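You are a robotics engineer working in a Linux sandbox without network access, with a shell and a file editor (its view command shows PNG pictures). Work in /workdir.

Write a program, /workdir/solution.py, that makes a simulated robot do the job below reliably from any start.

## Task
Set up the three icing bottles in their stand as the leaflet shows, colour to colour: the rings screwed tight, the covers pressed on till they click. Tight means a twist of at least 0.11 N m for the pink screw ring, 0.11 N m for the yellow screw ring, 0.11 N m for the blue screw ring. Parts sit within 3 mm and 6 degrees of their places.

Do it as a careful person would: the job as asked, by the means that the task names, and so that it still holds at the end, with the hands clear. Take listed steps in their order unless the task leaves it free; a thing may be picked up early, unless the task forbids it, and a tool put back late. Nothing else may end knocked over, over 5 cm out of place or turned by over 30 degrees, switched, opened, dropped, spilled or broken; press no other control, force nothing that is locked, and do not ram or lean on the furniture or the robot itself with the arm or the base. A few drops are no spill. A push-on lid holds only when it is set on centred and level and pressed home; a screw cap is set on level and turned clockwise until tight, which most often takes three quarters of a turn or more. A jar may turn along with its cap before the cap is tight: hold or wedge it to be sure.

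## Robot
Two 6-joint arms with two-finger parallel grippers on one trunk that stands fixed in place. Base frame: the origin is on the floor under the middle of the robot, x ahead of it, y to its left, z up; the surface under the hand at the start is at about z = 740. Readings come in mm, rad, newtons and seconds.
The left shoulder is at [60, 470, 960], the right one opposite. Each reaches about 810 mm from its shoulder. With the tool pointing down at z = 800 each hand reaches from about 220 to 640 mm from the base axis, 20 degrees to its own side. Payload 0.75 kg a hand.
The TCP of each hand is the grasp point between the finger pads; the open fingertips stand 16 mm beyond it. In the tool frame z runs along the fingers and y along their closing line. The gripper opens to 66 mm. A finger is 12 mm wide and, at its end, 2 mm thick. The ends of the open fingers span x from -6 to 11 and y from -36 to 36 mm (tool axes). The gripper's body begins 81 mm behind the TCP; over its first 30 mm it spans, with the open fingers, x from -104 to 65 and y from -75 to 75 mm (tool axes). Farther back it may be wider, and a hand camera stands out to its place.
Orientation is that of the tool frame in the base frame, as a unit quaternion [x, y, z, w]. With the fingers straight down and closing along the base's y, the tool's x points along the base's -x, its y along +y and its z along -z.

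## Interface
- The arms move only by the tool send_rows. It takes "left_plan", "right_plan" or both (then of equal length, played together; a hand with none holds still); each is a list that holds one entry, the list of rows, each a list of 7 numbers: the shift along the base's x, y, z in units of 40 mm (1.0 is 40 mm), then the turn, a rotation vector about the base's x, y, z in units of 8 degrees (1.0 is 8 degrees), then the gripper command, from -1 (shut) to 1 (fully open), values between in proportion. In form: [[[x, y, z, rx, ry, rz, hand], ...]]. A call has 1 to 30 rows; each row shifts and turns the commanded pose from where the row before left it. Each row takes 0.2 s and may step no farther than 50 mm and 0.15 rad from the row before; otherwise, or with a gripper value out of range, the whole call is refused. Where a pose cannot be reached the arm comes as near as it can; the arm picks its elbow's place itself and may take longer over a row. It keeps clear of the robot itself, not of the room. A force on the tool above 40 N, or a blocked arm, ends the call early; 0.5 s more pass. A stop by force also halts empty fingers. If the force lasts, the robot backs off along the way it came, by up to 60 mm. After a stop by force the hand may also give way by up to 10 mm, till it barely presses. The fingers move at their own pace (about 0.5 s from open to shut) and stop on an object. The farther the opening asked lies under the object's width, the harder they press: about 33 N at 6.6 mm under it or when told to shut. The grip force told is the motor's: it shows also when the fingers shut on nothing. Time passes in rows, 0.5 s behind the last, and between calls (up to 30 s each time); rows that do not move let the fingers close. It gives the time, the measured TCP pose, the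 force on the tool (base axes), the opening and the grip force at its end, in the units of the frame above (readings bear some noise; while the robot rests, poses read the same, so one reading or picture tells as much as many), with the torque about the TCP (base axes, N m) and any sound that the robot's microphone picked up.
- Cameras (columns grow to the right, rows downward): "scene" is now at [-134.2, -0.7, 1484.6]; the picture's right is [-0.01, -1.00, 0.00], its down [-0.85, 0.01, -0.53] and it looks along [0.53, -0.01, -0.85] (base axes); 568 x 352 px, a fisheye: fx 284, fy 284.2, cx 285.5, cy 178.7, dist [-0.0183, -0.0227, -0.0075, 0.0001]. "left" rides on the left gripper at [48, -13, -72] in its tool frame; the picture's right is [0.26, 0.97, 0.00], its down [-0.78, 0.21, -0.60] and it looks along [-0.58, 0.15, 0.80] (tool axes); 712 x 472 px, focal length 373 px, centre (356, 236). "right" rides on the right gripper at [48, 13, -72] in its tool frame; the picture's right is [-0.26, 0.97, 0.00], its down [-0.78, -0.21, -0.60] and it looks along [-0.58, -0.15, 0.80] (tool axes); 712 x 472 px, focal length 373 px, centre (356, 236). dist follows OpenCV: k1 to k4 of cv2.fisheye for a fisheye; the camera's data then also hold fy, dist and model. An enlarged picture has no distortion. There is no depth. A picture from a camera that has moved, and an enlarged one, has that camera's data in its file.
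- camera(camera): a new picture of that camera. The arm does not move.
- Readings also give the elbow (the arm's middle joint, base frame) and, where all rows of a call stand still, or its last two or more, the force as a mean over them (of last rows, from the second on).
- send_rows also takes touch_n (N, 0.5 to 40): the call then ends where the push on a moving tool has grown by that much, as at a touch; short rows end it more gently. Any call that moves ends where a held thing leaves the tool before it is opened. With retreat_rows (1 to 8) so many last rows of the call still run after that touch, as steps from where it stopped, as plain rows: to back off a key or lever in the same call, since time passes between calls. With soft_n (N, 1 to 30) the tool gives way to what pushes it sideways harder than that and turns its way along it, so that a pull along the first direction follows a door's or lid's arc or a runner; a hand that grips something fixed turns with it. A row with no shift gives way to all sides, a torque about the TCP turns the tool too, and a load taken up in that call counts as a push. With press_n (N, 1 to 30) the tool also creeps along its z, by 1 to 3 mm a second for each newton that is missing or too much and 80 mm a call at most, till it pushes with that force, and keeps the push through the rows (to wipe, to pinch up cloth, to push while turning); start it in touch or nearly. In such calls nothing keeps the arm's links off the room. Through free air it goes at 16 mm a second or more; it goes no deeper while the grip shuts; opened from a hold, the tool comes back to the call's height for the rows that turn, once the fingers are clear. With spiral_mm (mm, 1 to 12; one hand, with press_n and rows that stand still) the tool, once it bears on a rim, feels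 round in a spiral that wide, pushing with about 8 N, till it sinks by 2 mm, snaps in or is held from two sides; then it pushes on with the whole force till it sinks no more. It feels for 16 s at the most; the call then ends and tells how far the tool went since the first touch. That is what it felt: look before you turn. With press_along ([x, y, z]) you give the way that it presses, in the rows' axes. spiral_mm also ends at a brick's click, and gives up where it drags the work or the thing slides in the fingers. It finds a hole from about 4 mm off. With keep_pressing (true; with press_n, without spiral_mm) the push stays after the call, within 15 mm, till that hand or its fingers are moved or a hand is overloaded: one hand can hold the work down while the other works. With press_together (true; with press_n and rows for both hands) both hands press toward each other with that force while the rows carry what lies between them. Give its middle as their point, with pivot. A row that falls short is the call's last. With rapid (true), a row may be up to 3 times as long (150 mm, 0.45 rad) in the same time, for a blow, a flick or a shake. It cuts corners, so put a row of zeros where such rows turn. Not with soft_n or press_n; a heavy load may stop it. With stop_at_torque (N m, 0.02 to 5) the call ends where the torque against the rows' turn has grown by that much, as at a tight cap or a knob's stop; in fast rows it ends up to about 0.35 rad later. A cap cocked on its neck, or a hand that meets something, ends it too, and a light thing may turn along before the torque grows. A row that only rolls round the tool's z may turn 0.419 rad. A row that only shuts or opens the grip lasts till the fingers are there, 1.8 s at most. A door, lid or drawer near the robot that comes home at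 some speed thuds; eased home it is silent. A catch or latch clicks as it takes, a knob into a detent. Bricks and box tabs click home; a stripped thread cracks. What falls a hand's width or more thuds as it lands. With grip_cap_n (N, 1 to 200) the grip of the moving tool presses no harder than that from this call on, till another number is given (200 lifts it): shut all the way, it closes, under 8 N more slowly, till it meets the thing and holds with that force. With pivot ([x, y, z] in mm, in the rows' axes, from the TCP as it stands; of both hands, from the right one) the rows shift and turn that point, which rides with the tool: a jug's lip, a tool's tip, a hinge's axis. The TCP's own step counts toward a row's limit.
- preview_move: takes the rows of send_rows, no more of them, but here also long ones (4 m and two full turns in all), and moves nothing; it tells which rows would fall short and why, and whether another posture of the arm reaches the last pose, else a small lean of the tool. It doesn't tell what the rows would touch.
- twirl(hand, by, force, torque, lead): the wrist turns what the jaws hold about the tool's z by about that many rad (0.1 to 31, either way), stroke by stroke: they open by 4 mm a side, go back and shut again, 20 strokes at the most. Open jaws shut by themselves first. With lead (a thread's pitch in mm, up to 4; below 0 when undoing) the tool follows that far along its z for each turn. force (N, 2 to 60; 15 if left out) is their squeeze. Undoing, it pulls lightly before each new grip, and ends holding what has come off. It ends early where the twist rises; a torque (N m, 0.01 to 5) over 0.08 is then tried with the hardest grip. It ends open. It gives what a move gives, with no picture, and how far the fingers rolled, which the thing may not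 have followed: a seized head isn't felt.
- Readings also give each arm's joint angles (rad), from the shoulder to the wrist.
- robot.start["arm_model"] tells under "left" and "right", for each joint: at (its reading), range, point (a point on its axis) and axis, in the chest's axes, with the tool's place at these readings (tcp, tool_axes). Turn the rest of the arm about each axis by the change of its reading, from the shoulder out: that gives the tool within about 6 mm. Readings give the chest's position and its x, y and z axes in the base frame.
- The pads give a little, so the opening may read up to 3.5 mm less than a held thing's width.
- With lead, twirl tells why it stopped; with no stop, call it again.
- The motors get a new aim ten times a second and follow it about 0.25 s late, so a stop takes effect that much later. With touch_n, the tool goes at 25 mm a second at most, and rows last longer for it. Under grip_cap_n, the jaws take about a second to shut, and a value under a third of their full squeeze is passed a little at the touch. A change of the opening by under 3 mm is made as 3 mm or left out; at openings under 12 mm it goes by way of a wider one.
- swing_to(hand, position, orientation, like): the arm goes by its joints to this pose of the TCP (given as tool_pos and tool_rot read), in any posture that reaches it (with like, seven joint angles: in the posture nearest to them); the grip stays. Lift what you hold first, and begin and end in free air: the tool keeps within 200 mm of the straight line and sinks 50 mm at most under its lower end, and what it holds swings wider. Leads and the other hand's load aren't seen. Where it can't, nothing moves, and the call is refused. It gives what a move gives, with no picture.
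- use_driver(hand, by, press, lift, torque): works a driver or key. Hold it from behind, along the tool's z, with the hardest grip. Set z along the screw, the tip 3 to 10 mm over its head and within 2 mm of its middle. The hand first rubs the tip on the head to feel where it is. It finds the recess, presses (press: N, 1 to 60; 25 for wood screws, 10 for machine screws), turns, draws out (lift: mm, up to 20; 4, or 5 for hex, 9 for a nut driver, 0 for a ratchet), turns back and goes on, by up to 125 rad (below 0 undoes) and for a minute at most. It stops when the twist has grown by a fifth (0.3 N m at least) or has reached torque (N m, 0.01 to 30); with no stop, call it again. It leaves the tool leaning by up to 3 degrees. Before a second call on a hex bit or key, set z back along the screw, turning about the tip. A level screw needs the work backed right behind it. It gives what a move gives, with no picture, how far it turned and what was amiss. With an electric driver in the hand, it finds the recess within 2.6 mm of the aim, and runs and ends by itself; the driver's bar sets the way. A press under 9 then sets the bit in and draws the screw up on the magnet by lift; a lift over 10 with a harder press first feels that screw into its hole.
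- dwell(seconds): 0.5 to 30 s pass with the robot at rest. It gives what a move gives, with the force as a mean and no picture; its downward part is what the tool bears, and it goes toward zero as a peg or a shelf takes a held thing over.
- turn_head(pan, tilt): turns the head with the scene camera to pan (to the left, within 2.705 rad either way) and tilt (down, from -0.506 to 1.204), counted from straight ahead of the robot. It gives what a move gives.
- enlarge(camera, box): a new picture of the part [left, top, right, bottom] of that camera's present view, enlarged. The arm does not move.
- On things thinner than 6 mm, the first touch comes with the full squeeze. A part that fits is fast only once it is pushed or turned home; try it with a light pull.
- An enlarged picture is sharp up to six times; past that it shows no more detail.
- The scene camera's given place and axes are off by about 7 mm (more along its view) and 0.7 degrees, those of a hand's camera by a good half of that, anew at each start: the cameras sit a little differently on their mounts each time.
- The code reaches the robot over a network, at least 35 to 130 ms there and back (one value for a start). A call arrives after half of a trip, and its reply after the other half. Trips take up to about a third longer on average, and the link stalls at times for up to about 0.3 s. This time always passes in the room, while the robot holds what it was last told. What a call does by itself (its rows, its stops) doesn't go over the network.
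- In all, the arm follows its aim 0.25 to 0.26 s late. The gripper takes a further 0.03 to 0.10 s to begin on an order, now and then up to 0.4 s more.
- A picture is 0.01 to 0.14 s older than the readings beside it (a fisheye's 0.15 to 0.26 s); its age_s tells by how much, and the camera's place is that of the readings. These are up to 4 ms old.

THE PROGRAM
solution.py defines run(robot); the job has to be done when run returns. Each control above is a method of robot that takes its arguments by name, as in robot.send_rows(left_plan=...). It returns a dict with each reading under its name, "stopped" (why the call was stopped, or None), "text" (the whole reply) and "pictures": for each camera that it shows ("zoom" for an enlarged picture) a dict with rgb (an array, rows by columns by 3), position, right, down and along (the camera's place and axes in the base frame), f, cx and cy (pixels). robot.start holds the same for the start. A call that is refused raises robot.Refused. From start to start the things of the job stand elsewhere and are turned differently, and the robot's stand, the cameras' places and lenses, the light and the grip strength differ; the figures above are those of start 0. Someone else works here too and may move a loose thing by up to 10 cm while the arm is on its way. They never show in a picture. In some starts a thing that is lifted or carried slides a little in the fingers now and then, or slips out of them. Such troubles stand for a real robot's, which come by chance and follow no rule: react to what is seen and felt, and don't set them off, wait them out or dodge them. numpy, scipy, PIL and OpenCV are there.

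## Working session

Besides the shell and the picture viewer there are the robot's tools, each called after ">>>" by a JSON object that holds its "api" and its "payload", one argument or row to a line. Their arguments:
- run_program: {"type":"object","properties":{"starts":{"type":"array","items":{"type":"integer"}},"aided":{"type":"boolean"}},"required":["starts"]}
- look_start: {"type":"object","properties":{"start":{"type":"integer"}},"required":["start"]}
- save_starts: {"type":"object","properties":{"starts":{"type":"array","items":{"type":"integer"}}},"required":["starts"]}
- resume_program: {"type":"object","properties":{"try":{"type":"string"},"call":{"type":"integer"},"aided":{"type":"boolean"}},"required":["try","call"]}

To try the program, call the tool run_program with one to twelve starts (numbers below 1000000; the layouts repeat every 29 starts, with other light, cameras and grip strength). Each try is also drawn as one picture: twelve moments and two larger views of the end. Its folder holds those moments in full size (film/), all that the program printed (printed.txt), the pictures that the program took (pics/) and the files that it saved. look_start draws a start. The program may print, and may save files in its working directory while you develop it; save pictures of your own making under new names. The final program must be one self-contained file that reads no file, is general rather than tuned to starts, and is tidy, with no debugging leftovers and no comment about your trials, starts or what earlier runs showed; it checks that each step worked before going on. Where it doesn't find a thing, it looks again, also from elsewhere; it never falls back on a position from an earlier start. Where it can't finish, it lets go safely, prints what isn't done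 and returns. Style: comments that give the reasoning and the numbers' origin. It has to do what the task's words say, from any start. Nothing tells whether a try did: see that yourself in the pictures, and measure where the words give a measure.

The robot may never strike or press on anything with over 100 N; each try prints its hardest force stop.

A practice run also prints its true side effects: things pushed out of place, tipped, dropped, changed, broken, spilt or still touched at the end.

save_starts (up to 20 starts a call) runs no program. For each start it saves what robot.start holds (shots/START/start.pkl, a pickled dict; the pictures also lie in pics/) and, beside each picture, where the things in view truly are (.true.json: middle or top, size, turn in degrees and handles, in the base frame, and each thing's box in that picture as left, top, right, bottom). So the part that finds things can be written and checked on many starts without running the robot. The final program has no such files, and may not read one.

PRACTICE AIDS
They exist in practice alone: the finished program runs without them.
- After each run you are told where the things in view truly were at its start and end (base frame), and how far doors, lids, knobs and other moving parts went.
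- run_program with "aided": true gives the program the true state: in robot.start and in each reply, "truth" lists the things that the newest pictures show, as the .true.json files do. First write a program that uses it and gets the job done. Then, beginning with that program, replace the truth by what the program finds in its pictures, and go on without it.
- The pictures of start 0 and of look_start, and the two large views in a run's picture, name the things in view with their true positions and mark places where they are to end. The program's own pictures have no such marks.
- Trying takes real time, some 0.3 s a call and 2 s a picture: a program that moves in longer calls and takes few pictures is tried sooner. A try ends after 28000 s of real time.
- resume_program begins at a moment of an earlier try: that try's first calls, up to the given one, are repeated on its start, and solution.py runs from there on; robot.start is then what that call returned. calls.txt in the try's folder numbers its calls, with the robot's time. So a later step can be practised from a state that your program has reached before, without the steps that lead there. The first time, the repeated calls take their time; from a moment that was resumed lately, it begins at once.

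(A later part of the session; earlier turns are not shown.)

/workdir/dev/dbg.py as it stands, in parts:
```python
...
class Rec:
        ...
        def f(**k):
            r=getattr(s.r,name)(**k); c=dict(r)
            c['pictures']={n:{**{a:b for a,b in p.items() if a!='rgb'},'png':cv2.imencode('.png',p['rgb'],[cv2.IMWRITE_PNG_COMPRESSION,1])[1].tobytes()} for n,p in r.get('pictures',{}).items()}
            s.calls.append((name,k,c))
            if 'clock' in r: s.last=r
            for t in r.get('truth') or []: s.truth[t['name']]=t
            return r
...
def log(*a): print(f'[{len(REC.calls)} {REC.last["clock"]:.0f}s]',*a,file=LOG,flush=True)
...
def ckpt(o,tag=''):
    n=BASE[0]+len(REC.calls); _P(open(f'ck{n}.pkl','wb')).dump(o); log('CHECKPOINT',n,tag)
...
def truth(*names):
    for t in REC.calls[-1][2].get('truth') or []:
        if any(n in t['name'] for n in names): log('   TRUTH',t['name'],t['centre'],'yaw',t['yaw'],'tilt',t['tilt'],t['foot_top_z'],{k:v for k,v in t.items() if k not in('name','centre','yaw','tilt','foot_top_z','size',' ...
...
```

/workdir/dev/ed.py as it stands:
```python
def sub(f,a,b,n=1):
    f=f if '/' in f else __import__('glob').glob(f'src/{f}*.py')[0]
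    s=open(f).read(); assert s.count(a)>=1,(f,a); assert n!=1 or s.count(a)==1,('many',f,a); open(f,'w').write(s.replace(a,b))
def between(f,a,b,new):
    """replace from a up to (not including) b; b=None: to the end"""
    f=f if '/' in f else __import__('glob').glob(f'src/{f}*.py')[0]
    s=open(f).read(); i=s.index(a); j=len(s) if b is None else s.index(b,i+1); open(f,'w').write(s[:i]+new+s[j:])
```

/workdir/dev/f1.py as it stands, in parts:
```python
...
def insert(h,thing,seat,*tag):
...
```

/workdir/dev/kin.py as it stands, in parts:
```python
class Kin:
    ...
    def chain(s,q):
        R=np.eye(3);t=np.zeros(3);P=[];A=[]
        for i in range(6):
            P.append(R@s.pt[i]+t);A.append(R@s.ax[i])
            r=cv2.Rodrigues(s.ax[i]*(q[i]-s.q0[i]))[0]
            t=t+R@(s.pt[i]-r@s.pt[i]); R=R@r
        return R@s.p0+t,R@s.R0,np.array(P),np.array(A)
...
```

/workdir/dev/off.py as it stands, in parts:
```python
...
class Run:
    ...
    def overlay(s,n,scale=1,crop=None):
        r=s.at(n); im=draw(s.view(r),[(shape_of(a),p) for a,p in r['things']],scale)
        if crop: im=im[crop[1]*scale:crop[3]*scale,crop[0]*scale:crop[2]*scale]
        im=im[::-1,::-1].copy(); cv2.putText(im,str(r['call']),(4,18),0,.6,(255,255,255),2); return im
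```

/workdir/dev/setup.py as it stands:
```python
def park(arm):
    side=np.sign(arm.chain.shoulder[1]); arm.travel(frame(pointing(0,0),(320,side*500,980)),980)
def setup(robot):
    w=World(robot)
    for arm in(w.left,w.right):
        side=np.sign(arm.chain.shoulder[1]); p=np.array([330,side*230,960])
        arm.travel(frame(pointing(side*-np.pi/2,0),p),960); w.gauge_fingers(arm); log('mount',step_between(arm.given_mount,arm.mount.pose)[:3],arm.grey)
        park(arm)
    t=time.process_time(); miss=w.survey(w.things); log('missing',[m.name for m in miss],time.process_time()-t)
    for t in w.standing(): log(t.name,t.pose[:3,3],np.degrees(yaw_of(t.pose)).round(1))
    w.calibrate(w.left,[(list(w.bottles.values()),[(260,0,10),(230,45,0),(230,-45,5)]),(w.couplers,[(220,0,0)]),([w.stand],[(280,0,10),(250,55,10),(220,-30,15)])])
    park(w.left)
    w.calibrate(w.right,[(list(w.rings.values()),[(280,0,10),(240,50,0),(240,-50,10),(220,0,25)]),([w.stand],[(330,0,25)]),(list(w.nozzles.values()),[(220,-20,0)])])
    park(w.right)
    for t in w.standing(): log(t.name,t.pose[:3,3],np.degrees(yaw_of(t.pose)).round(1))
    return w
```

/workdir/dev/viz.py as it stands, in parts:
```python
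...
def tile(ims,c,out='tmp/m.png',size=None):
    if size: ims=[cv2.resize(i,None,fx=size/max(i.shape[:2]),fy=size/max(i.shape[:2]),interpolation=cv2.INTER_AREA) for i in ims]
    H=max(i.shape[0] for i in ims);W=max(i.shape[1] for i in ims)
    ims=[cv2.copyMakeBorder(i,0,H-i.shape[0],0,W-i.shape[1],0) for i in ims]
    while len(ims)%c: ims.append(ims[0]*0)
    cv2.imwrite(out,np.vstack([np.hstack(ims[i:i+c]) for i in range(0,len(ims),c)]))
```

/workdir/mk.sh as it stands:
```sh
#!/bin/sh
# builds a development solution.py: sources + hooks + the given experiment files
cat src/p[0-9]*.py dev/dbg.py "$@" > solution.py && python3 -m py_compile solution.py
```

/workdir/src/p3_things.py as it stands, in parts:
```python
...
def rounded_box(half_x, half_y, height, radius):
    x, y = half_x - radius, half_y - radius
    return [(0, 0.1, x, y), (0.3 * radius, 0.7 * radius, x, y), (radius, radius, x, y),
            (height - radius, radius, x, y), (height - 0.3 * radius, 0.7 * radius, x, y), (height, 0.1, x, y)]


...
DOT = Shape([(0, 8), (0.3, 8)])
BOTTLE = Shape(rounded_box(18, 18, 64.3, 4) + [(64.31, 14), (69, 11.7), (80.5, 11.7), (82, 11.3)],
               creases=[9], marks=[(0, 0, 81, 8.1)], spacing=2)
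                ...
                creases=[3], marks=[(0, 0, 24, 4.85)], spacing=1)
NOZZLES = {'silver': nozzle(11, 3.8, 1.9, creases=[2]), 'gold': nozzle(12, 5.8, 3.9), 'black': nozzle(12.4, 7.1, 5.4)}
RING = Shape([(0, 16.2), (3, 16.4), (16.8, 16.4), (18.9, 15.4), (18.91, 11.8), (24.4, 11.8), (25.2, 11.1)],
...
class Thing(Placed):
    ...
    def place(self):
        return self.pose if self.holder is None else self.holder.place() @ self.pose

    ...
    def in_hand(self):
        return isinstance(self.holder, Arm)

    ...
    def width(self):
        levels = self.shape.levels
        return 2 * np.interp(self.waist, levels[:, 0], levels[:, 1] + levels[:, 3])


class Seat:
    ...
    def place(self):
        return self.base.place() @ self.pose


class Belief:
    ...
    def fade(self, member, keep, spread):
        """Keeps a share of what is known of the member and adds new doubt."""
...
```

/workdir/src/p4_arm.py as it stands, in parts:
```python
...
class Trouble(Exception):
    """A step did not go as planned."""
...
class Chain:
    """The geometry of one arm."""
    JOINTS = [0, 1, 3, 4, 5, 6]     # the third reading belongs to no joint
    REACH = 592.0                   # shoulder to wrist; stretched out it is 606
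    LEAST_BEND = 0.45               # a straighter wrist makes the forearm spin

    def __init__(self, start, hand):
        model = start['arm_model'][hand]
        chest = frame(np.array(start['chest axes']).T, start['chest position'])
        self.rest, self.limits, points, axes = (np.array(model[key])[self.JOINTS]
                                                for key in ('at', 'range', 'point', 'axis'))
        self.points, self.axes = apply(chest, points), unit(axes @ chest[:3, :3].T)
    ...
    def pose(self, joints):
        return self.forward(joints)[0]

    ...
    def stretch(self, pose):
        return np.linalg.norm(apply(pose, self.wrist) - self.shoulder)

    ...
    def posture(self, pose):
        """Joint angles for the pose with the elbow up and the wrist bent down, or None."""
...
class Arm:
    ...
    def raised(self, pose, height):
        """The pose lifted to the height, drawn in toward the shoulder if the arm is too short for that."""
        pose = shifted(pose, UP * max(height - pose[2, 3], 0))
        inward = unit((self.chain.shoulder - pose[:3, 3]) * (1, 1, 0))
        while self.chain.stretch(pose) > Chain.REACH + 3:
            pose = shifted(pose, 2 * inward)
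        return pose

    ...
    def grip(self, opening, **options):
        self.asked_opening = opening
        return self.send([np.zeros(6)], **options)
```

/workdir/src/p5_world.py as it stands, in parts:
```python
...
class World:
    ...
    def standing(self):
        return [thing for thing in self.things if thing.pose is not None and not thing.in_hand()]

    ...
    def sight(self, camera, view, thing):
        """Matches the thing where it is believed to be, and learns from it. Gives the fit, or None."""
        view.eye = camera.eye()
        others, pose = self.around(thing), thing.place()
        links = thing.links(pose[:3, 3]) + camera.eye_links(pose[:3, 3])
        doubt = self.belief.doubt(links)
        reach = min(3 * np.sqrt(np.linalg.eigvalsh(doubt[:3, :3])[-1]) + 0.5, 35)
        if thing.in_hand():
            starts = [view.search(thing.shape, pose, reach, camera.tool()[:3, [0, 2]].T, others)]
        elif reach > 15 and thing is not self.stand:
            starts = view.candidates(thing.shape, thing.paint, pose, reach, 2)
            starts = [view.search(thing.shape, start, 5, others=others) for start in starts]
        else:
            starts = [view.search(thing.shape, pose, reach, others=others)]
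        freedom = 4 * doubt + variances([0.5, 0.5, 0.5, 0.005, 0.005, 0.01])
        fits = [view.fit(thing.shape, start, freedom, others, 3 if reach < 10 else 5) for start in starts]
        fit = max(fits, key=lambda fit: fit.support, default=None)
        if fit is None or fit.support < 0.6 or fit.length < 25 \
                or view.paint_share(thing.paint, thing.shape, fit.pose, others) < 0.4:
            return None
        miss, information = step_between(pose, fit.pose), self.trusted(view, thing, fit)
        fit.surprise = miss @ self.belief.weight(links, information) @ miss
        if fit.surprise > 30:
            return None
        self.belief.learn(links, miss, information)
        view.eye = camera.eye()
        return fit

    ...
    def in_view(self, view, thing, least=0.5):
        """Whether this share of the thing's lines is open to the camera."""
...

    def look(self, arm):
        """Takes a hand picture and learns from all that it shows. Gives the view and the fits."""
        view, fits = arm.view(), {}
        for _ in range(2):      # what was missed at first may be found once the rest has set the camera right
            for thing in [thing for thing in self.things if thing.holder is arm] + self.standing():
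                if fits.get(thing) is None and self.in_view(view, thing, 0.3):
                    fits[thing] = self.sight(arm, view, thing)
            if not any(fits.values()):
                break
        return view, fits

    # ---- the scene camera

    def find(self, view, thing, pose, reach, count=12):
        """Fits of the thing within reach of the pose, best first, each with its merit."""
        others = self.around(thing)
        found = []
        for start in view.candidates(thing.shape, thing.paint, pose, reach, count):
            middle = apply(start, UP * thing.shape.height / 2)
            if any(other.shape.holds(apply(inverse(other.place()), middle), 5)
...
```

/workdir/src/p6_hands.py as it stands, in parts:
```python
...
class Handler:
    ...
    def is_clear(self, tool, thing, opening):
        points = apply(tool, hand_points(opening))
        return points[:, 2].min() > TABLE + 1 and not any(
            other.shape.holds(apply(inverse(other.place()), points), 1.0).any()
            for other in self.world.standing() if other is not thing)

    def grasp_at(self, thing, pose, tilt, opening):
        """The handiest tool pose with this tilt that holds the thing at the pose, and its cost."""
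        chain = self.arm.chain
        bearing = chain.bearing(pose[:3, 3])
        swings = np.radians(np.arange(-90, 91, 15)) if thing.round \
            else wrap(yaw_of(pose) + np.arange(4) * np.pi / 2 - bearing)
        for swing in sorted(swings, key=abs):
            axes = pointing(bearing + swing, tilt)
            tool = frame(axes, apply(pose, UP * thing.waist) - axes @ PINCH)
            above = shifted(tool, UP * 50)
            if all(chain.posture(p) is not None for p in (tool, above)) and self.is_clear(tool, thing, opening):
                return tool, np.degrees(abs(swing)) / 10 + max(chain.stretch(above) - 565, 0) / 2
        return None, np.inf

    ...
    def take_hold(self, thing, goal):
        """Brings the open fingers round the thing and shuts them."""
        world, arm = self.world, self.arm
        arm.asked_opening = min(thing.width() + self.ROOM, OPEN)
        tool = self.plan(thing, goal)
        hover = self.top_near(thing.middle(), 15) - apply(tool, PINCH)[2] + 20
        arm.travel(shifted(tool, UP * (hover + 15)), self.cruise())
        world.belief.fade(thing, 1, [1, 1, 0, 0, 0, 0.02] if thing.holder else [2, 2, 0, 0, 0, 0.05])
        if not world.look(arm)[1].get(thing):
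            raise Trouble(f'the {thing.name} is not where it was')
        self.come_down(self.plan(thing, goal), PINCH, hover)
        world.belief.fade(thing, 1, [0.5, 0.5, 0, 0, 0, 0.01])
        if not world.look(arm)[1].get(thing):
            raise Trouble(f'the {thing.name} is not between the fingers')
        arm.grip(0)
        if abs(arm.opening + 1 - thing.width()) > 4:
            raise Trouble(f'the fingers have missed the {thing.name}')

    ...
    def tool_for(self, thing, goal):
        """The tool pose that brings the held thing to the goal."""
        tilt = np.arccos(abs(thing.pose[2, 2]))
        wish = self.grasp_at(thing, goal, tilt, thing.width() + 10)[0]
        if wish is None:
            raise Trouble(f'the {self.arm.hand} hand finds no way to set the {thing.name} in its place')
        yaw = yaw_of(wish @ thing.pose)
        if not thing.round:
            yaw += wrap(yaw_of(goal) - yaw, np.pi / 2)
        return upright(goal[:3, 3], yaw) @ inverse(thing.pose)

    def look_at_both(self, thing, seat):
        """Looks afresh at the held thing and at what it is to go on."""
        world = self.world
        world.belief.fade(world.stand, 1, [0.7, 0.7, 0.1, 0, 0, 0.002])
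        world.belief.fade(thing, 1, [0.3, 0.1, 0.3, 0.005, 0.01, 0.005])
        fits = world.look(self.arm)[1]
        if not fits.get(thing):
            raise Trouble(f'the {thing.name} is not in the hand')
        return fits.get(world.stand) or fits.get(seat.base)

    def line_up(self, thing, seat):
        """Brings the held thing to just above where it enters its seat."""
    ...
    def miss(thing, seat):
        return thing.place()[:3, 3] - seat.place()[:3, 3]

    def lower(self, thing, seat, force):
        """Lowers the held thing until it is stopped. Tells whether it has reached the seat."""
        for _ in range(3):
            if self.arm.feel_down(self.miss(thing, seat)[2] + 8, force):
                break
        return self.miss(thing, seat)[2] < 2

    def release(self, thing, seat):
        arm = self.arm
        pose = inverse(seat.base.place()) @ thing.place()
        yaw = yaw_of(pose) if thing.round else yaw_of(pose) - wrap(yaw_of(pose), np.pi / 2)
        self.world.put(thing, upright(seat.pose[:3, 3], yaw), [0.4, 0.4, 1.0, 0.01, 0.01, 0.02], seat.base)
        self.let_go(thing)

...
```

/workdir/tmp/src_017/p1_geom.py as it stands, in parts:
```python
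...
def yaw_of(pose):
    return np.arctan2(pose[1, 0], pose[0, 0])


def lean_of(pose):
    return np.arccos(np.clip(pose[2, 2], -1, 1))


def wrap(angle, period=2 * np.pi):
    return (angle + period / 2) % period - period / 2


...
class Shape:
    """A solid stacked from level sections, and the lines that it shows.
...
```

View /workdir/tmp/m.png

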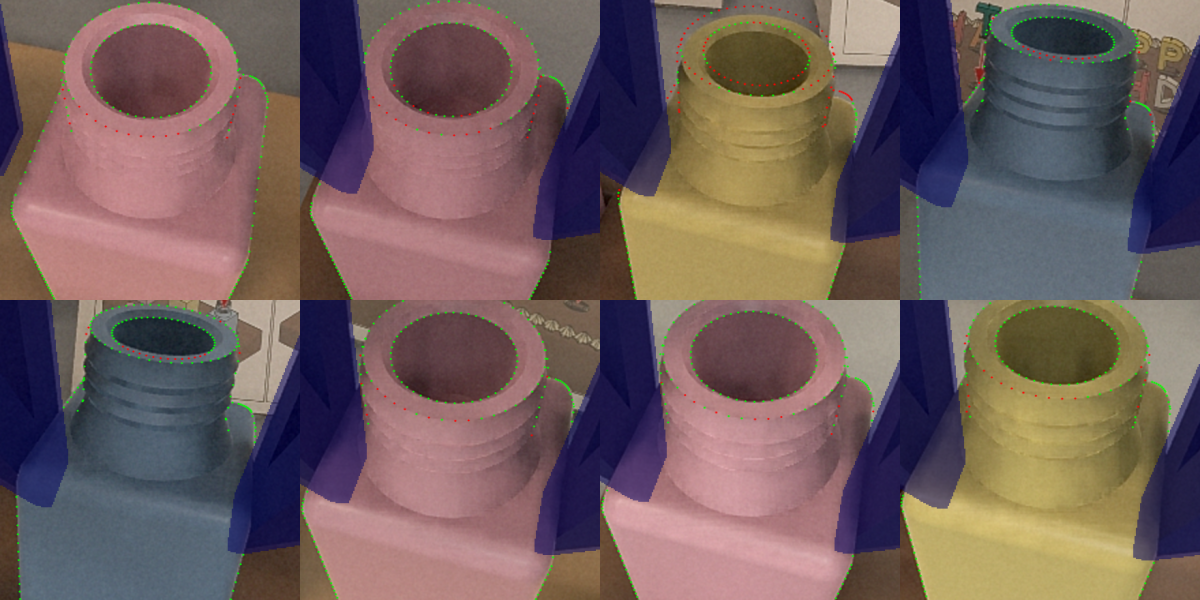

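```bash
cd /workdir && cat > tmp/e.py <<'E'
exec(open('dev/ed.py').read())
between('p3','BOTTLE = ','NOZZLES = ','''BOTTLE = Shape(rounded_box(18, 18, 64.3, 4.3) + [(64.31, 13.3), (68.3, 11.75), (80.5, 11.75), (82, 11.2)],
               creases=[9], marks=[(0, 0, 81, 7.9)], spacing=2)
COUPLER = Shape([(0, 7.2), (10, 7.7), (10.01, 11.57), (13, 11.57), (13.01, 7.6), (24, 6.22)],
                creases=[3], marks=[(0, 0, 24, 4.87)], spacing=1)
''')
sub('p4',"REACH = 592.0 ","REACH = 598.0 ")
sub('p4',"Chain.REACH + 3","Chain.REACH - 3")
sub('p6',"""    def grasp_at(self, thing, pose, tilt, opening):""","""    def grasp_at(self, thing, pose, tilt, opening, spare=8):""")
sub('p6',"""            if all(chain.posture(p) is not None for p in (tool, above)) and self.is_clear(tool, thing, opening):""",
"""            if chain.stretch(above) < Chain.REACH - spare and self.is_clear(tool, thing, opening) \\
                    and all(chain.posture(p) is not None for p in (tool, above)):""")
sub('p6',"thing.width() + 10)[0]","thing.width() + 8, 0)[0]")
sub('p5',"fit.support < 0.6 or","fit.support < (0.52 if thing.in_hand() else 0.6) or")
between('p5','    def look(self','    # ---- the scene','''    def look(self, arm, wanted=()):
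        """Takes a hand picture and learns from all that it shows. Gives the view and the fits.

        A wanted thing that is not found at once is sought farther and farther from its place.
        """
        view, fits = arm.view(), {}
        for spread in (0, 0, 3, 9):     # what was missed may be found once the rest has set the camera right
            for thing in [thing for thing in self.things if thing.holder is arm] + self.standing():
                if fits.get(thing) or (spread and thing not in wanted) or not self.in_view(view, thing, 0.3):
                    continue
                self.belief.fade(thing, 1, spread * np.array(
                    [0.6, 0.1, 0.6, 0.005, 0.03, 0.01] if thing.in_hand() else [1, 1, 0.1, 0, 0, 0.012]))
                fits[thing] = self.sight(arm, view, thing)
        return view, fits

''')
sub('p6',"""        if not world.look(arm)[1].get(thing):
            raise Trouble(f'the {thing.name} is not where it was')""","""        if not world.look(arm, [thing])[1].get(thing):
            raise Trouble(f'the {thing.name} is not where it was')""")
sub('p6',"""        if not world.look(arm)[1].get(thing):
            raise Trouble(f'the {thing.name} is not in the hand')""","""        if not world.look(arm, [thing])[1].get(thing):
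            raise Trouble(f'the {thing.name} is not in the hand')""")
sub('p6',"fits = world.look(self.arm)[1]","fits = world.look(self.arm, [thing, world.stand])[1]")
E
python3 tmp/e.py
cat > tmp/e.py <<'E'
exec(open('dev/ed.py').read())
between('dev/f1.py','def insert','def drag','''def insert(h,thing,seat,*tag):
    w,arm=h.world,h.arm
    h.line_up(thing,seat); truth(*tag); log('MISS',thing.name,h.miss(thing,seat),'held',thing.pose[:3,3],'lean',np.degrees(lean_of(thing.place())).round(1),'yaw',np.degrees(wrap(yaw_of(thing.place())-yaw_of(seat.place()),np.pi/2)).round(1)); ckpt(w,'above '+thing.name)
    ok=h.lower(thing,seat,6); log('LOWER',thing.name,ok,h.miss(thing,seat))
    if not ok:
        arm.grip(thing.width()+3); w.look(arm); truth(*tag); log('EASED')
    h.release(thing,seat); f=w.look(arm,[w.stand,thing])[1]; truth(*tag); log('NOW',thing.name,bool(f.get(thing)),thing.pose[:3,3],np.degrees(lean_of(thing.pose)).round(1)); ckpt(w,'placed '+thing.name)
''')
E
python3 tmp/e.py; ./mk.sh dev/setup.py dev/f1.py
```

```text
(no output)
```

>>> {"api": "run_program", "payload": {
  "starts": [0,3,4,5],
  "aided": true
}}

```text
start 0: the program ran to its end; ended at 415 s after 243 calls; force stops 0; side effects: none; picture: runs/019_start0/film.png
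truly, at the start (base frame, mm): bottle stand middle [525.0, 107.0, 760.0], turned -98.0 degrees; pink icing bottle middle [605.0, 407.0, 795.0], turned -96.0 degrees; white coupler middle [497.0, 488.0, 759.0], turned -96.0 degrees; silver nozzle middle [473.0, -243.0, 771.0], turned -90.0 degrees; yellow icing bottle middle [598.0, 338.0, 795.0], turned -96.0 degrees; white coupler middle [490.0, 419.0, 759.0], turned -96.0 degrees; gold nozzle middle [473.0, -103.0, 771.0], turned -90.0 degrees; blue icing bottle middle [611.0, 477.0, 795.0], turned -96.0 degrees; white coupler middle [483.0, 349.0, 759.0], turned -96.0 degrees; black nozzle middle [473.0, -173.0, 771.0], turned -90.0 degrees; pink screw ring middle [548.0, -103.0, 767.0], turned 90.0 degrees; pink nozzle cover middle [623.0, -173.0, 772.0], turned 90.0 degrees; yellow screw ring middle [548.0, -173.0, 767.0], turned 90.0 degrees; yellow nozzle cover middle [623.0, -243.0, 772.0], turned 90.0 degrees; blue screw ring middle [548.0, -243.0, 767.0], turned 90.0 degrees; blue nozzle cover middle [623.0, -103.0, 772.0], turned 90.0 degrees
truly, at the end (base frame, mm): bottle stand middle [525.0, 107.0, 760.0], turned -98.0 degrees; pink icing bottle middle [535.0, 187.0, 795.0], turned -98.0 degrees; white coupler middle [535.0, 187.0, 838.0], turned -129.0 degrees; silver nozzle middle [473.0, -243.0, 771.0], turned -90.0 degrees; yellow icing bottle middle [524.0, 107.0, 795.0], turned -98.0 degrees; white coupler middle [525.0, 107.0, 838.0], turned -126.0 degrees; blue icing bottle middle [515.0, 27.0, 795.0], turned -98.0 degrees; white coupler middle [514.0, 27.0, 838.0], turned -79.0 degrees; pink screw ring middle [548.0, -103.0, 767.0], turned 90.0 degrees; pink nozzle cover middle [623.0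, -173.0, 772.0], turned 90.0 degrees; yellow screw ring middle [548.0, -173.0, 767.0], turned 90.0 degrees; yellow nozzle cover middle [623.0, -243.0, 772.0], turned 90.0 degrees; blue screw ring middle [548.0, -243.0, 767.0], turned 90.0 degrees; blue nozzle cover middle [623.0, -103.0, 772.0], turned 90.0 degrees; nozzle board middle [548.0, -173.0, 747.0], turned -90.0 degrees; bottle board middle [551.0, 413.0, 747.0], turned -95.0 degrees
EXC Trouble('the yellow bottle is not where it was')

start 3: the program ran to its end; ended at 460 s after 254 calls; force stops 0; side effects: none; picture: runs/019_start3/film.png
truly, at the start (base frame, mm): bottle stand middle [520.0, 110.0, 760.0], turned -66.0 degrees; pink icing bottle middle [610.0, 408.0, 795.0], turned -97.0 degrees; silver nozzle middle [473.0, -243.0, 771.0], turned -90.0 degrees; yellow icing bottle middle [601.0, 339.0, 795.0], turned -97.0 degrees; gold nozzle middle [473.0, -103.0, 771.0], turned -90.0 degrees; blue icing bottle middle [619.0, 478.0, 795.0], turned -97.0 degrees; black nozzle middle [473.0, -173.0, 771.0], turned -90.0 degrees; pink screw ring middle [548.0, -103.0, 767.0], turned 90.0 degrees; pink nozzle cover middle [623.0, -173.0, 772.0], turned 90.0 degrees; yellow screw ring middle [548.0, -173.0, 767.0], turned 90.0 degrees; yellow nozzle cover middle [623.0, -243.0, 772.0], turned 90.0 degrees; blue screw ring middle [548.0, -243.0, 767.0], turned 90.0 degrees; blue nozzle cover middle [623.0, -103.0, 772.0], turned 90.0 degrees; nozzle board middle [548.0, -173.0, 747.0], turned -90.0 degrees
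truly, at the end (base frame, mm): bottle stand middle [357.0, -44.0, 760.0], turned -87.0 degrees; pink icing bottle middle [353.0, 36.0, 795.0], turned -177.0 degrees; white coupler middle [356.0, -43.0, 838.0], turned -157.0 degrees; silver nozzle middle [504.0, -325.0, 771.0], turned -70.0 degrees; yellow icing bottle middle [356.0, -44.0, 795.0], turned -177.0 degrees; white coupler middle [361.0, -123.0, 838.0], turned -106.0 degrees; gold nozzle middle [457.0, -193.0, 771.0], turned -71.0 degrees; blue icing bottle middle [361.0, -123.0, 795.0], turned -177.0 degrees; black nozzle middle [480.0, -259.0, 771.0], turned -71.0 degrees; pink screw ring middle [528.0, -169.0, 767.0], turned 110.0 degrees; pink nozzle cover middle [621.0, -210.0, 772.0], turned 110.0 degrees; yellow screw ring middle [551.0, -235.0, 767.0], turned 110.0 degrees; blue nozzle cover middle [598.0, -144.0, 772.0], turned 110.0 degrees; nozzle board middle [551.0, -235.0, 747.0], turned -70.0 degrees; teal t-shirt middle [629.0, -505.0, 775.0], its own corners (two of the hem, then the upper outer ends) [[710.0, -509.0, 742.0], [634.0, -528.0, 741.0], [613.0, -406.0, 741.0], [690.0, -578.0, 743.0]], the middle of its top edge [537.0, -452.0, 742.0], 17% lying open; icing leaflet middle [799.0, -148.0, 873.0], turned -86.0 degrees
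EXC Trouble('the silver nozzle is not where it was')

start 4: the program ran to its end; ended at 194 s after 105 calls; force stops 0; side effects: none; picture: runs/019_start4/film.png
truly, at the start (base frame, mm): bottle stand middle [537.0, 135.0, 760.0], turned -68.0 degrees; pink icing bottle middle [639.0, 416.0, 795.0], turned -88.0 degrees; silver nozzle middle [473.0, -243.0, 771.0], turned -90.0 degrees; yellow icing bottle middle [642.0, 346.0, 795.0], turned -88.0 degrees; gold nozzle middle [473.0, -103.0, 771.0], turned -90.0 degrees; blue icing bottle middle [636.0, 486.0, 795.0], turned -88.0 degrees; black nozzle middle [473.0, -173.0, 771.0], turned -90.0 degrees; pink screw ring middle [548.0, -103.0, 767.0], turned 90.0 degrees; pink nozzle cover middle [623.0, -173.0, 772.0], turned 90.0 degrees; yellow screw ring middle [548.0, -173.0, 767.0], turned 90.0 degrees; yellow nozzle cover middle [623.0, -243.0, 772.0], turned 90.0 degrees; blue screw ring middle [548.0, -243.0, 767.0], turned 90.0 degrees; blue nozzle cover middle [623.0, -103.0, 772.0], turned 90.0 degrees; nozzle board middle [548.0, -173.0, 747.0], turned -90.0 degrees; teal t-shirt middle [629.0, -505.0, 775.0], its own corners (two of the hem, then the upper outer ends) [[710.0, -510.0, 742.0], [634.0, -528.0, 741.0], [613.0, -407.0, 741.0], [690.0, -578.0, 743.0]], the middle of its top edge [537.0, -453.0, 742.0], 17% lying open
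truly, at the end (base frame, mm): bottle stand middle [537.0, 135.0, 760.0], turned -68.0 degrees; pink icing bottle middle [507.0, 209.0, 795.0], turned -159.0 degrees; silver nozzle middle [473.0, -243.0, 771.0], turned -90.0 degrees; yellow icing bottle middle [537.0, 135.0, 795.0], turned -158.0 degrees; blue icing bottle middle [636.0, 486.0, 795.0], turned -88.0 degrees; pink screw ring middle [548.0, -103.0, 767.0], turned 90.0 degrees; pink nozzle cover middle [623.0, -173.0, 772.0], turned 90.0 degrees; yellow screw ring middle [548.0, -173.0, 767.0], turned 90.0 degrees; yellow nozzle cover middle [623.0, -243.0, 772.0], turned 90.0 degrees; blue screw ring middle [548.0, -243.0, 767.0], turned 90.0 degrees; blue nozzle cover middle [623.0, -103.0, 772.0], turned 90.0 degrees; bottle board middle [584.0, 414.0, 747.0], turned -88.0 degrees; nozzle board middle [548.0, -173.0, 747.0], turned -90.0 degrees; candle leaflet middle [837.0, 357.0, 873.0], turned -90.0 degrees; teal t-shirt middle [629.0, -505.0, 775.0], its own corners (two of the hem, then the upper outer ends) [[710.0, -510.0, 742.0], [634.0, -528.0, 741.0], [613.0, -407.0, 741.0], [690.0, -578.0, 743.0]], the middle of its top edge [537.0, -453.0, 742.0], 17% lying open; icing leaflet middle [812.0, -143.0, 873.0], turned -90.0 degrees
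EXC Trouble('the left hand finds no way to take the blue bottle')

start 5: the program ran to its end; ended at 412 s after 242 calls; force stops 0; side effects: none; picture: runs/019_start5/film.png
truly, at the start (base frame, mm): bottle stand middle [501.0, 119.0, 760.0], turned -88.0 degrees; pink icing bottle middle [633.0, 426.0, 795.0], turned -81.0 degrees; silver nozzle middle [473.0, -243.0, 771.0], turned -90.0 degrees; yellow icing bottle middle [643.0, 357.0, 795.0], turned -81.0 degrees; gold nozzle middle [473.0, -103.0, 771.0], turned -90.0 degrees; blue icing bottle middle [622.0, 495.0, 795.0], turned -81.0 degrees; black nozzle middle [473.0, -173.0, 771.0], turned -90.0 degrees; pink screw ring middle [548.0, -103.0, 767.0], turned 90.0 degrees; pink nozzle cover middle [623.0, -173.0, 772.0], turned 90.0 degrees; yellow screw ring middle [548.0, -173.0, 767.0], turned 90.0 degrees; yellow nozzle cover middle [623.0, -243.0, 772.0], turned 90.0 degrees; blue screw ring middle [548.0, -243.0, 767.0], turned 90.0 degrees; blue nozzle cover middle [623.0, -103.0, 772.0], turned 90.0 degrees; nozzle board middle [548.0, -173.0, 747.0], turned -90.0 degrees; teal t-shirt middle [629.0, -505.0, 775.0], its own corners (two of the hem, then the upper outer ends) [[710.0, -510.0, 742.0], [634.0, -528.0, 741.0], [613.0, -407.0, 741.0], [690.0, -578.0, 743.0]], the middle of its top edge [537.0, -453.0, 742.0], 17% lying open
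truly, at the end (base frame, mm): bottle stand middle [501.0, 119.0, 760.0], turned -88.0 degrees; pink icing bottle middle [498.0, 198.0, 795.0], turned -88.0 degrees; white coupler middle [501.0, 119.0, 838.0], turned -121.0 degrees; silver nozzle middle [473.0, -243.0, 771.0], turned -90.0 degrees; yellow icing bottle middle [501.0, 119.0, 795.0], turned -88.0 degrees; white coupler middle [498.0, 198.0, 838.0], turned -106.0 degrees; blue icing bottle middle [504.0, 38.0, 795.0], turned -178.0 degrees; white coupler middle [505.0, 38.0, 838.0], turned -106.0 degrees; pink screw ring middle [548.0, -103.0, 767.0], turned 90.0 degrees; pink nozzle cover middle [623.0, -173.0, 772.0], turned 90.0 degrees; yellow screw ring middle [548.0, -173.0, 767.0], turned 90.0 degrees; yellow nozzle cover middle [623.0, -243.0, 772.0], turned 90.0 degrees; blue screw ring middle [548.0, -243.0, 767.0], turned 90.0 degrees; blue nozzle cover middle [623.0, -103.0, 772.0], turned 90.0 degrees; nozzle board middle [548.0, -173.0, 747.0], turned -90.0 degrees; bottle board middle [578.0, 418.0, 747.0], turned -81.0 degrees
EXC Trouble('the yellow bottle is not where it was')
```

```bash
cd /workdir; for s in 0 3 4 5; do echo == $s; grep -E -B1 "EASED" runs/019_start$s/log.txt | grep TRUTH | cut -c1-120; grep -E "^\[.*(MISS|LOWER|NOW|DRAG)" runs/019_start$s/log.txt | cut -c1-130; done
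```

```text
== 0
[101 189s]    TRUTH yellow icing bottle [524.0, 107.0, 795.0] yaw -98.0 tilt 0 [754.0, 836.0] 
[131 237s]    TRUTH blue icing bottle [514.0, 28.0, 795.0] yaw -98.0 tilt 0 [754.0, 836.0] 
[72 140s] MISS pink bottle [-0.38  0.57 27.57] held [ 3.26  0.24 62.7 ] lean 0.2 yaw 0.1
[73 147s] LOWER pink bottle True [-0.47  0.51  0.23]
[76 150s] NOW pink bottle True [-80.3   -0.31  14.34] 0.1
[98 185s] MISS yellow bottle [-0.85  0.1  28.93] held [12.54 -0.08 60.83] lean 1.2 yaw 1.0
[99 188s] LOWER yellow bottle False [ 1.16 -2.88 25.04]
[104 193s] NOW yellow bottle True [ 0.08 -0.26 14.29] 0.2
[128 233s] MISS blue bottle [ 0.12  0.52 27.4 ] held [23.99  0.2  57.91] lean 0.1 yaw 0.3
[129 235s] LOWER blue bottle False [-1.17  0.99 20.99]
[134 240s] NOW blue bottle True [79.76 -0.16 14.62] 0.3
[158 280s] MISS coupler [-0.22  0.05 13.87] held [ 4.47 -0.05 31.59] lean 0.3 yaw -26.4
[159 284s] LOWER coupler True [ 0.24 -0.04 -0.08]
[162 287s] NOW coupler True [ 0.07  0.1  72.02] 0.0
[186 326s] MISS coupler [ 0.13  0.38 12.56] held [ 5.31 -0.04 31.21] lean 0.2 yaw -22.5
[187 330s] LOWER coupler True [ 0.75 -0.46 -0.2 ]
[190 333s] NOW coupler True [ 0.1   0.02 72.14] 0.0
[237 403s] MISS coupler [ 0.95 -0.64 13.4 ] held [ 9.09  0.36 30.21] lean 0.5 yaw 24.2
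[238 408s] LOWER coupler True [ 1.27 -0.76 -0.27]
[241 411s] NOW coupler True [ 0.09 -0.13 72.15] 0.0
== 3
[76 146s]    TRUTH pink icing bottle [489.0, 184.0, 795.0] yaw -157.0 tilt 0 [754.0, 836.0] 
[107 197s]    TRUTH yellow icing bottle [520.0, 110.0, 795.0] yaw -156.0 tilt 0 [754.0, 836.0] 
[73 142s] MISS pink bottle [-0.44  0.28 28.28] held [ 1.76 -0.09 60.65] lean 0.8 yaw 0.7
[74 145s] LOWER pink bottle False [-0.95 -0.28 22.51]
[79 150s] NOW pink bottle True [-80.12   0.14  14.48] 0.2
[104 193s] MISS yellow bottle [ 0.43 -0.37 30.28] held [11.79  0.48 61.91] lean 0.7 yaw -0.4
[105 196s] LOWER yellow bottle False [ 2.36 -0.25 23.78]
[110 201s] NOW yellow bottle True [ 0.08 -0.02 14.45] 0.2
[134 243s] MISS blue bottle [-5.39  3.45 27.75] held [24.02 -1.1  55.87] lean 1.7 yaw 0.3
[136 252s] LOWER blue bottle True [-0.41  0.71 -0.21]
[139 256s] NOW blue bottle True [79.95 -0.11 14.29] 0.1
[163 294s] MISS coupler [ 0.38  0.12 12.66] held [ 2.08 -0.13 31.2 ] lean 0.4 yaw -39.3
[164 299s] LOWER coupler True [ 0.61  0.27 -1.32]
[167 302s] NOW coupler True [ 0.07  0.04 71.91] 0.0
[193 344s] MISS coupler [ 0.55 -0.14 13.07] held [ 3.29  0.12 29.56] lean 1.0 yaw 27.7
[194 349s] LOWER coupler True [ 0.06 -1.1  -0.6 ]
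[197 352s] NOW coupler True [ 0.2  -0.16 71.81] 0.0
[228 403s] MISS coupler [-0.08 -0.33 13.85] held [12.22 -0.13 29.05] lean 0.1 yaw -10.4
[229 409s] LOWER coupler True [ 0.46 -0.14 -0.36]
[232 412s] NOW coupler True [ 0.08 -0.07 71.92] 0.0
[244 435s] DRAG at [382.85 103.52 834.78] F [9.5, -4.0, -2.5] M [0.14, -0.23, 0.02] op 35.2  
[246 441s] DRAG at [348.29 -52.91 820.63] F [-2.8, 21.2, 9.6] M [0.13, -0.21, 0.32] op 35.2  
== 4
[74 144s]    TRUTH pink icing bottle [507.0, 209.0, 795.0] yaw -159.0 tilt 0 [754.0, 836.0] 
[102 189s]    TRUTH yellow icing bottle [537.0, 135.0, 795.0] yaw -158.0 tilt 0 [754.0, 836.0] 
[71 140s] MISS pink bottle [-0.41  0.31 29.21] held [10.55 -0.04 62.16] lean 0.2 yaw 0.2
[72 143s] LOWER pink bottle False [ 1.67 -0.06 22.97]
[77 148s] NOW pink bottle True [-80.06   0.09  14.34] 0.2
[99 185s] MISS yellow bottle [-0.01  0.55 28.91] held [13.24  0.24 60.44] lean 2.5 yaw -0.5
[100 188s] LOWER yellow bottle False [ 1.56 -0.29 24.22]
[105 194s] NOW yellow bottle True [ 0.01  0.28 14.46] 0.2
== 5
[86 157s]    TRUTH pink icing bottle [498.0, 198.0, 795.0] yaw -88.0 tilt 0 [754.0, 836.0] 
[83 153s] MISS pink bottle [ 0.16  0.3  28.72] held [ 6.16  0.02 62.33] lean 0.3 yaw 0.1
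[84 156s] LOWER pink bottle False [ 0.09 -0.28 19.78]
[89 161s] NOW pink bottle True [-79.95   0.15  14.74] 0.1
[121 207s] MISS yellow bottle [ 0.28  0.54 28.76] held [13.89  0.04 60.75] lean 1.1 yaw 0.4
[122 214s] LOWER yellow bottle True [-0.31  0.18  0.7 ]
[125 218s] NOW yellow bottle True [-0.31 -0.13 14.8 ] 0.1
[149 257s] MISS blue bottle [-0.37  0.55 24.45] held [23.75 -0.55 58.86] lean 1.4 yaw -0.7
[150 264s] LOWER blue bottle True [-0.15  0.35  0.43]
[153 268s] NOW blue bottle True [79.95  0.11 14.43] 0.1
[179 309s] MISS coupler [ 0.49  0.69 12.38] held [ 3.34  0.15 30.94] lean 0.3 yaw -25.0
[180 314s] LOWER coupler True [ 0.22 -0.34 -0.72]
[183 316s] NOW coupler True [ 0.05  0.01 71.94] 0.0
[208 355s] MISS coupler [ 0.5   0.17 13.29] held [ 2.88  0.15 29.74] lean 0.4 yaw -37.9
[209 360s] LOWER coupler True [ 0.65 -0.33 -0.92]
[212 363s] NOW coupler True [ 0.13 -0.08 72.05] 0.0
[236 399s] MISS coupler [ 0.29  0.51 13.43] held [ 6.43  0.18 31.39] lean 0.1 yaw -31.1
[237 404s] LOWER coupler True [ 0.94 -0.32 -0.44]
[240 408s] NOW coupler True [-0.07  0.15 72.09] 0.0
```

```bash
cd /workdir && grep -E "^\[(11[0-9]|12[0-9]|13[0-6]) " runs/019_start3/log.txt | grep -vE "sight|TRUTH|look" | cut -c1-150; echo; grep -E "^\[(9[0-9]) " runs/019_start0/log.txt | grep -vE "sight|TRUTH|look" | cut -c1-150;  cat > tmp/a.py <<'E'
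exec(open('dev/off.py').read())
ims=[]
for s in (0,5):
    r=Run(f'019_start{s}')
    ims.append(r.overlay(r.views[-1]['call']))
r=Run('019_start3'); ims+= [r.overlay(n) for n in (242,247)]
tile(ims,2,size=600)
E
python3 tmp/a.py
```

```text
[110 201s] NOW yellow bottle True [ 0.08 -0.02 14.45] 0.2
[110 201s] CHECKPOINT 110 placed yellow bottle
[111 206s]  move l 14 at [613.8 468.2 886.5] err [-0.4 -2.1  3.2] dq [ 10  -9   4 -25  -2  39] F [7.2, 0.2, -0.3] op 58.2 
[113 210s]  move l 10 at [610.9 474.1 836.4] err [-2.9  3.3  2.1] dq [  1 -13  15 -32  -5   7] F [0.0, -1.1, 2.4] op 58.2 
[120 218s]  home [-2.9  3.5 20.1] -> [ 1.9  0.2 -0.1] 7 calls
[122 220s]  grip 0 -> 35.3 32.8 F [-1.5, -0.1, 3.9] at [614.83 470.61 815.07]  
[123 223s]  move l 5 at [614.1 471.5 822.9] err [-0.7  0.9 -4.1] dq [  0  10  -7 -10   9 -12] F [-0.2, -0.4, -4.4] op 35.3 
[124 225s]  move l 4 at [615.1 472.6 847.1] err [ 1.   1.1 -0.9] dq [ -1   4  -4  -3  -1 -13] F [0.0, 0.3, -3.5] op 35.3 
[126 231s]  move l 20 at [536.   61.1 871.3] err [1.  5.4 0.6] dq [-12 -16  30  17 -15 -27] F [1.6, -1.9, 0.9] op 35.3 
[128 234s]  move l 9 at [541.8  32.9 847.1] err [ -3.5   3.  -14.6] dq [  1   3  39  -2 -23   5] F [1.4, -1.4, 1.3] op 35.3 
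[129 236s]  home [-4.4  3.9  3.4] -> [-4.   3.1 -2.7] 1 calls
[131 239s]  move l 9 at [544.9  34.4 843.9] err [ -0.1   4.5 -17.9] dq [ -4  21  13  -3 -10   0] F [5.0, -4.8, -0.1] op 35.3 
[131 239s]  home [-1.1  5.6  0.1] -> [-1.1  5.6  0.1] 0 calls
[133 243s]  move l 8 at [541.   32.2 842.4] err [ -3.8   2.3 -19.3] dq [  2  21  18  -1 -10   6] F [-6.9, 6.1, -1.1] op 35.2 
[133 243s]  home [-5.2  3.5 -1.3] -> [-5.2  3.5 -1.3] 0 calls
[134 243s] MISS blue bottle [-5.39  3.45 27.75] held [24.02 -1.1  55.87] lean 1.7 yaw 0.3
[134 243s] CHECKPOINT 134 above blue bottle
[135 250s]  feel 35.7 6 False moved [  3.1  -1.8 -23.4] F [2.6, -2.8, 0.9] 
[136 252s]  feel 12.4 6 True moved [ 0.4 -0.2 -4.6] F [-2.9, 3.4, 1.8] 
[136 252s] LOWER blue bottle True [-0.41  0.71 -0.21]

[90 176s]  move l 16 at [496.3 109.9 873.8] err [-0.2 -0.8  1.6] dq [ 4  1 -7 -9  8 -4] F [0.8, -1.5, 1.1] op 35.2 
[92 179s]  move l 8 at [524.6 107.6 863.2] err [0.5 0.8 0.1] dq [ -1   5 -10  -3  11  12] F [0.1, 0.8, 0.2] op 35.2 
[97 185s]  home [ 0.3  1.  18.1] -> [-1.1  0.2 -0.2] 5 calls
[98 185s] MISS yellow bottle [-0.85  0.1  28.93] held [12.54 -0.08 60.83] lean 1.2 yaw 1.0
[98 185s] CHECKPOINT 98 above yellow bottle
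[99 188s]  feel 36.9 6 True moved [ 1.6 -2.4 -3.9] F [-3.1, 3.4, -1.4] 
[99 188s] LOWER yellow bottle False [ 1.16 -2.88 25.04]
```

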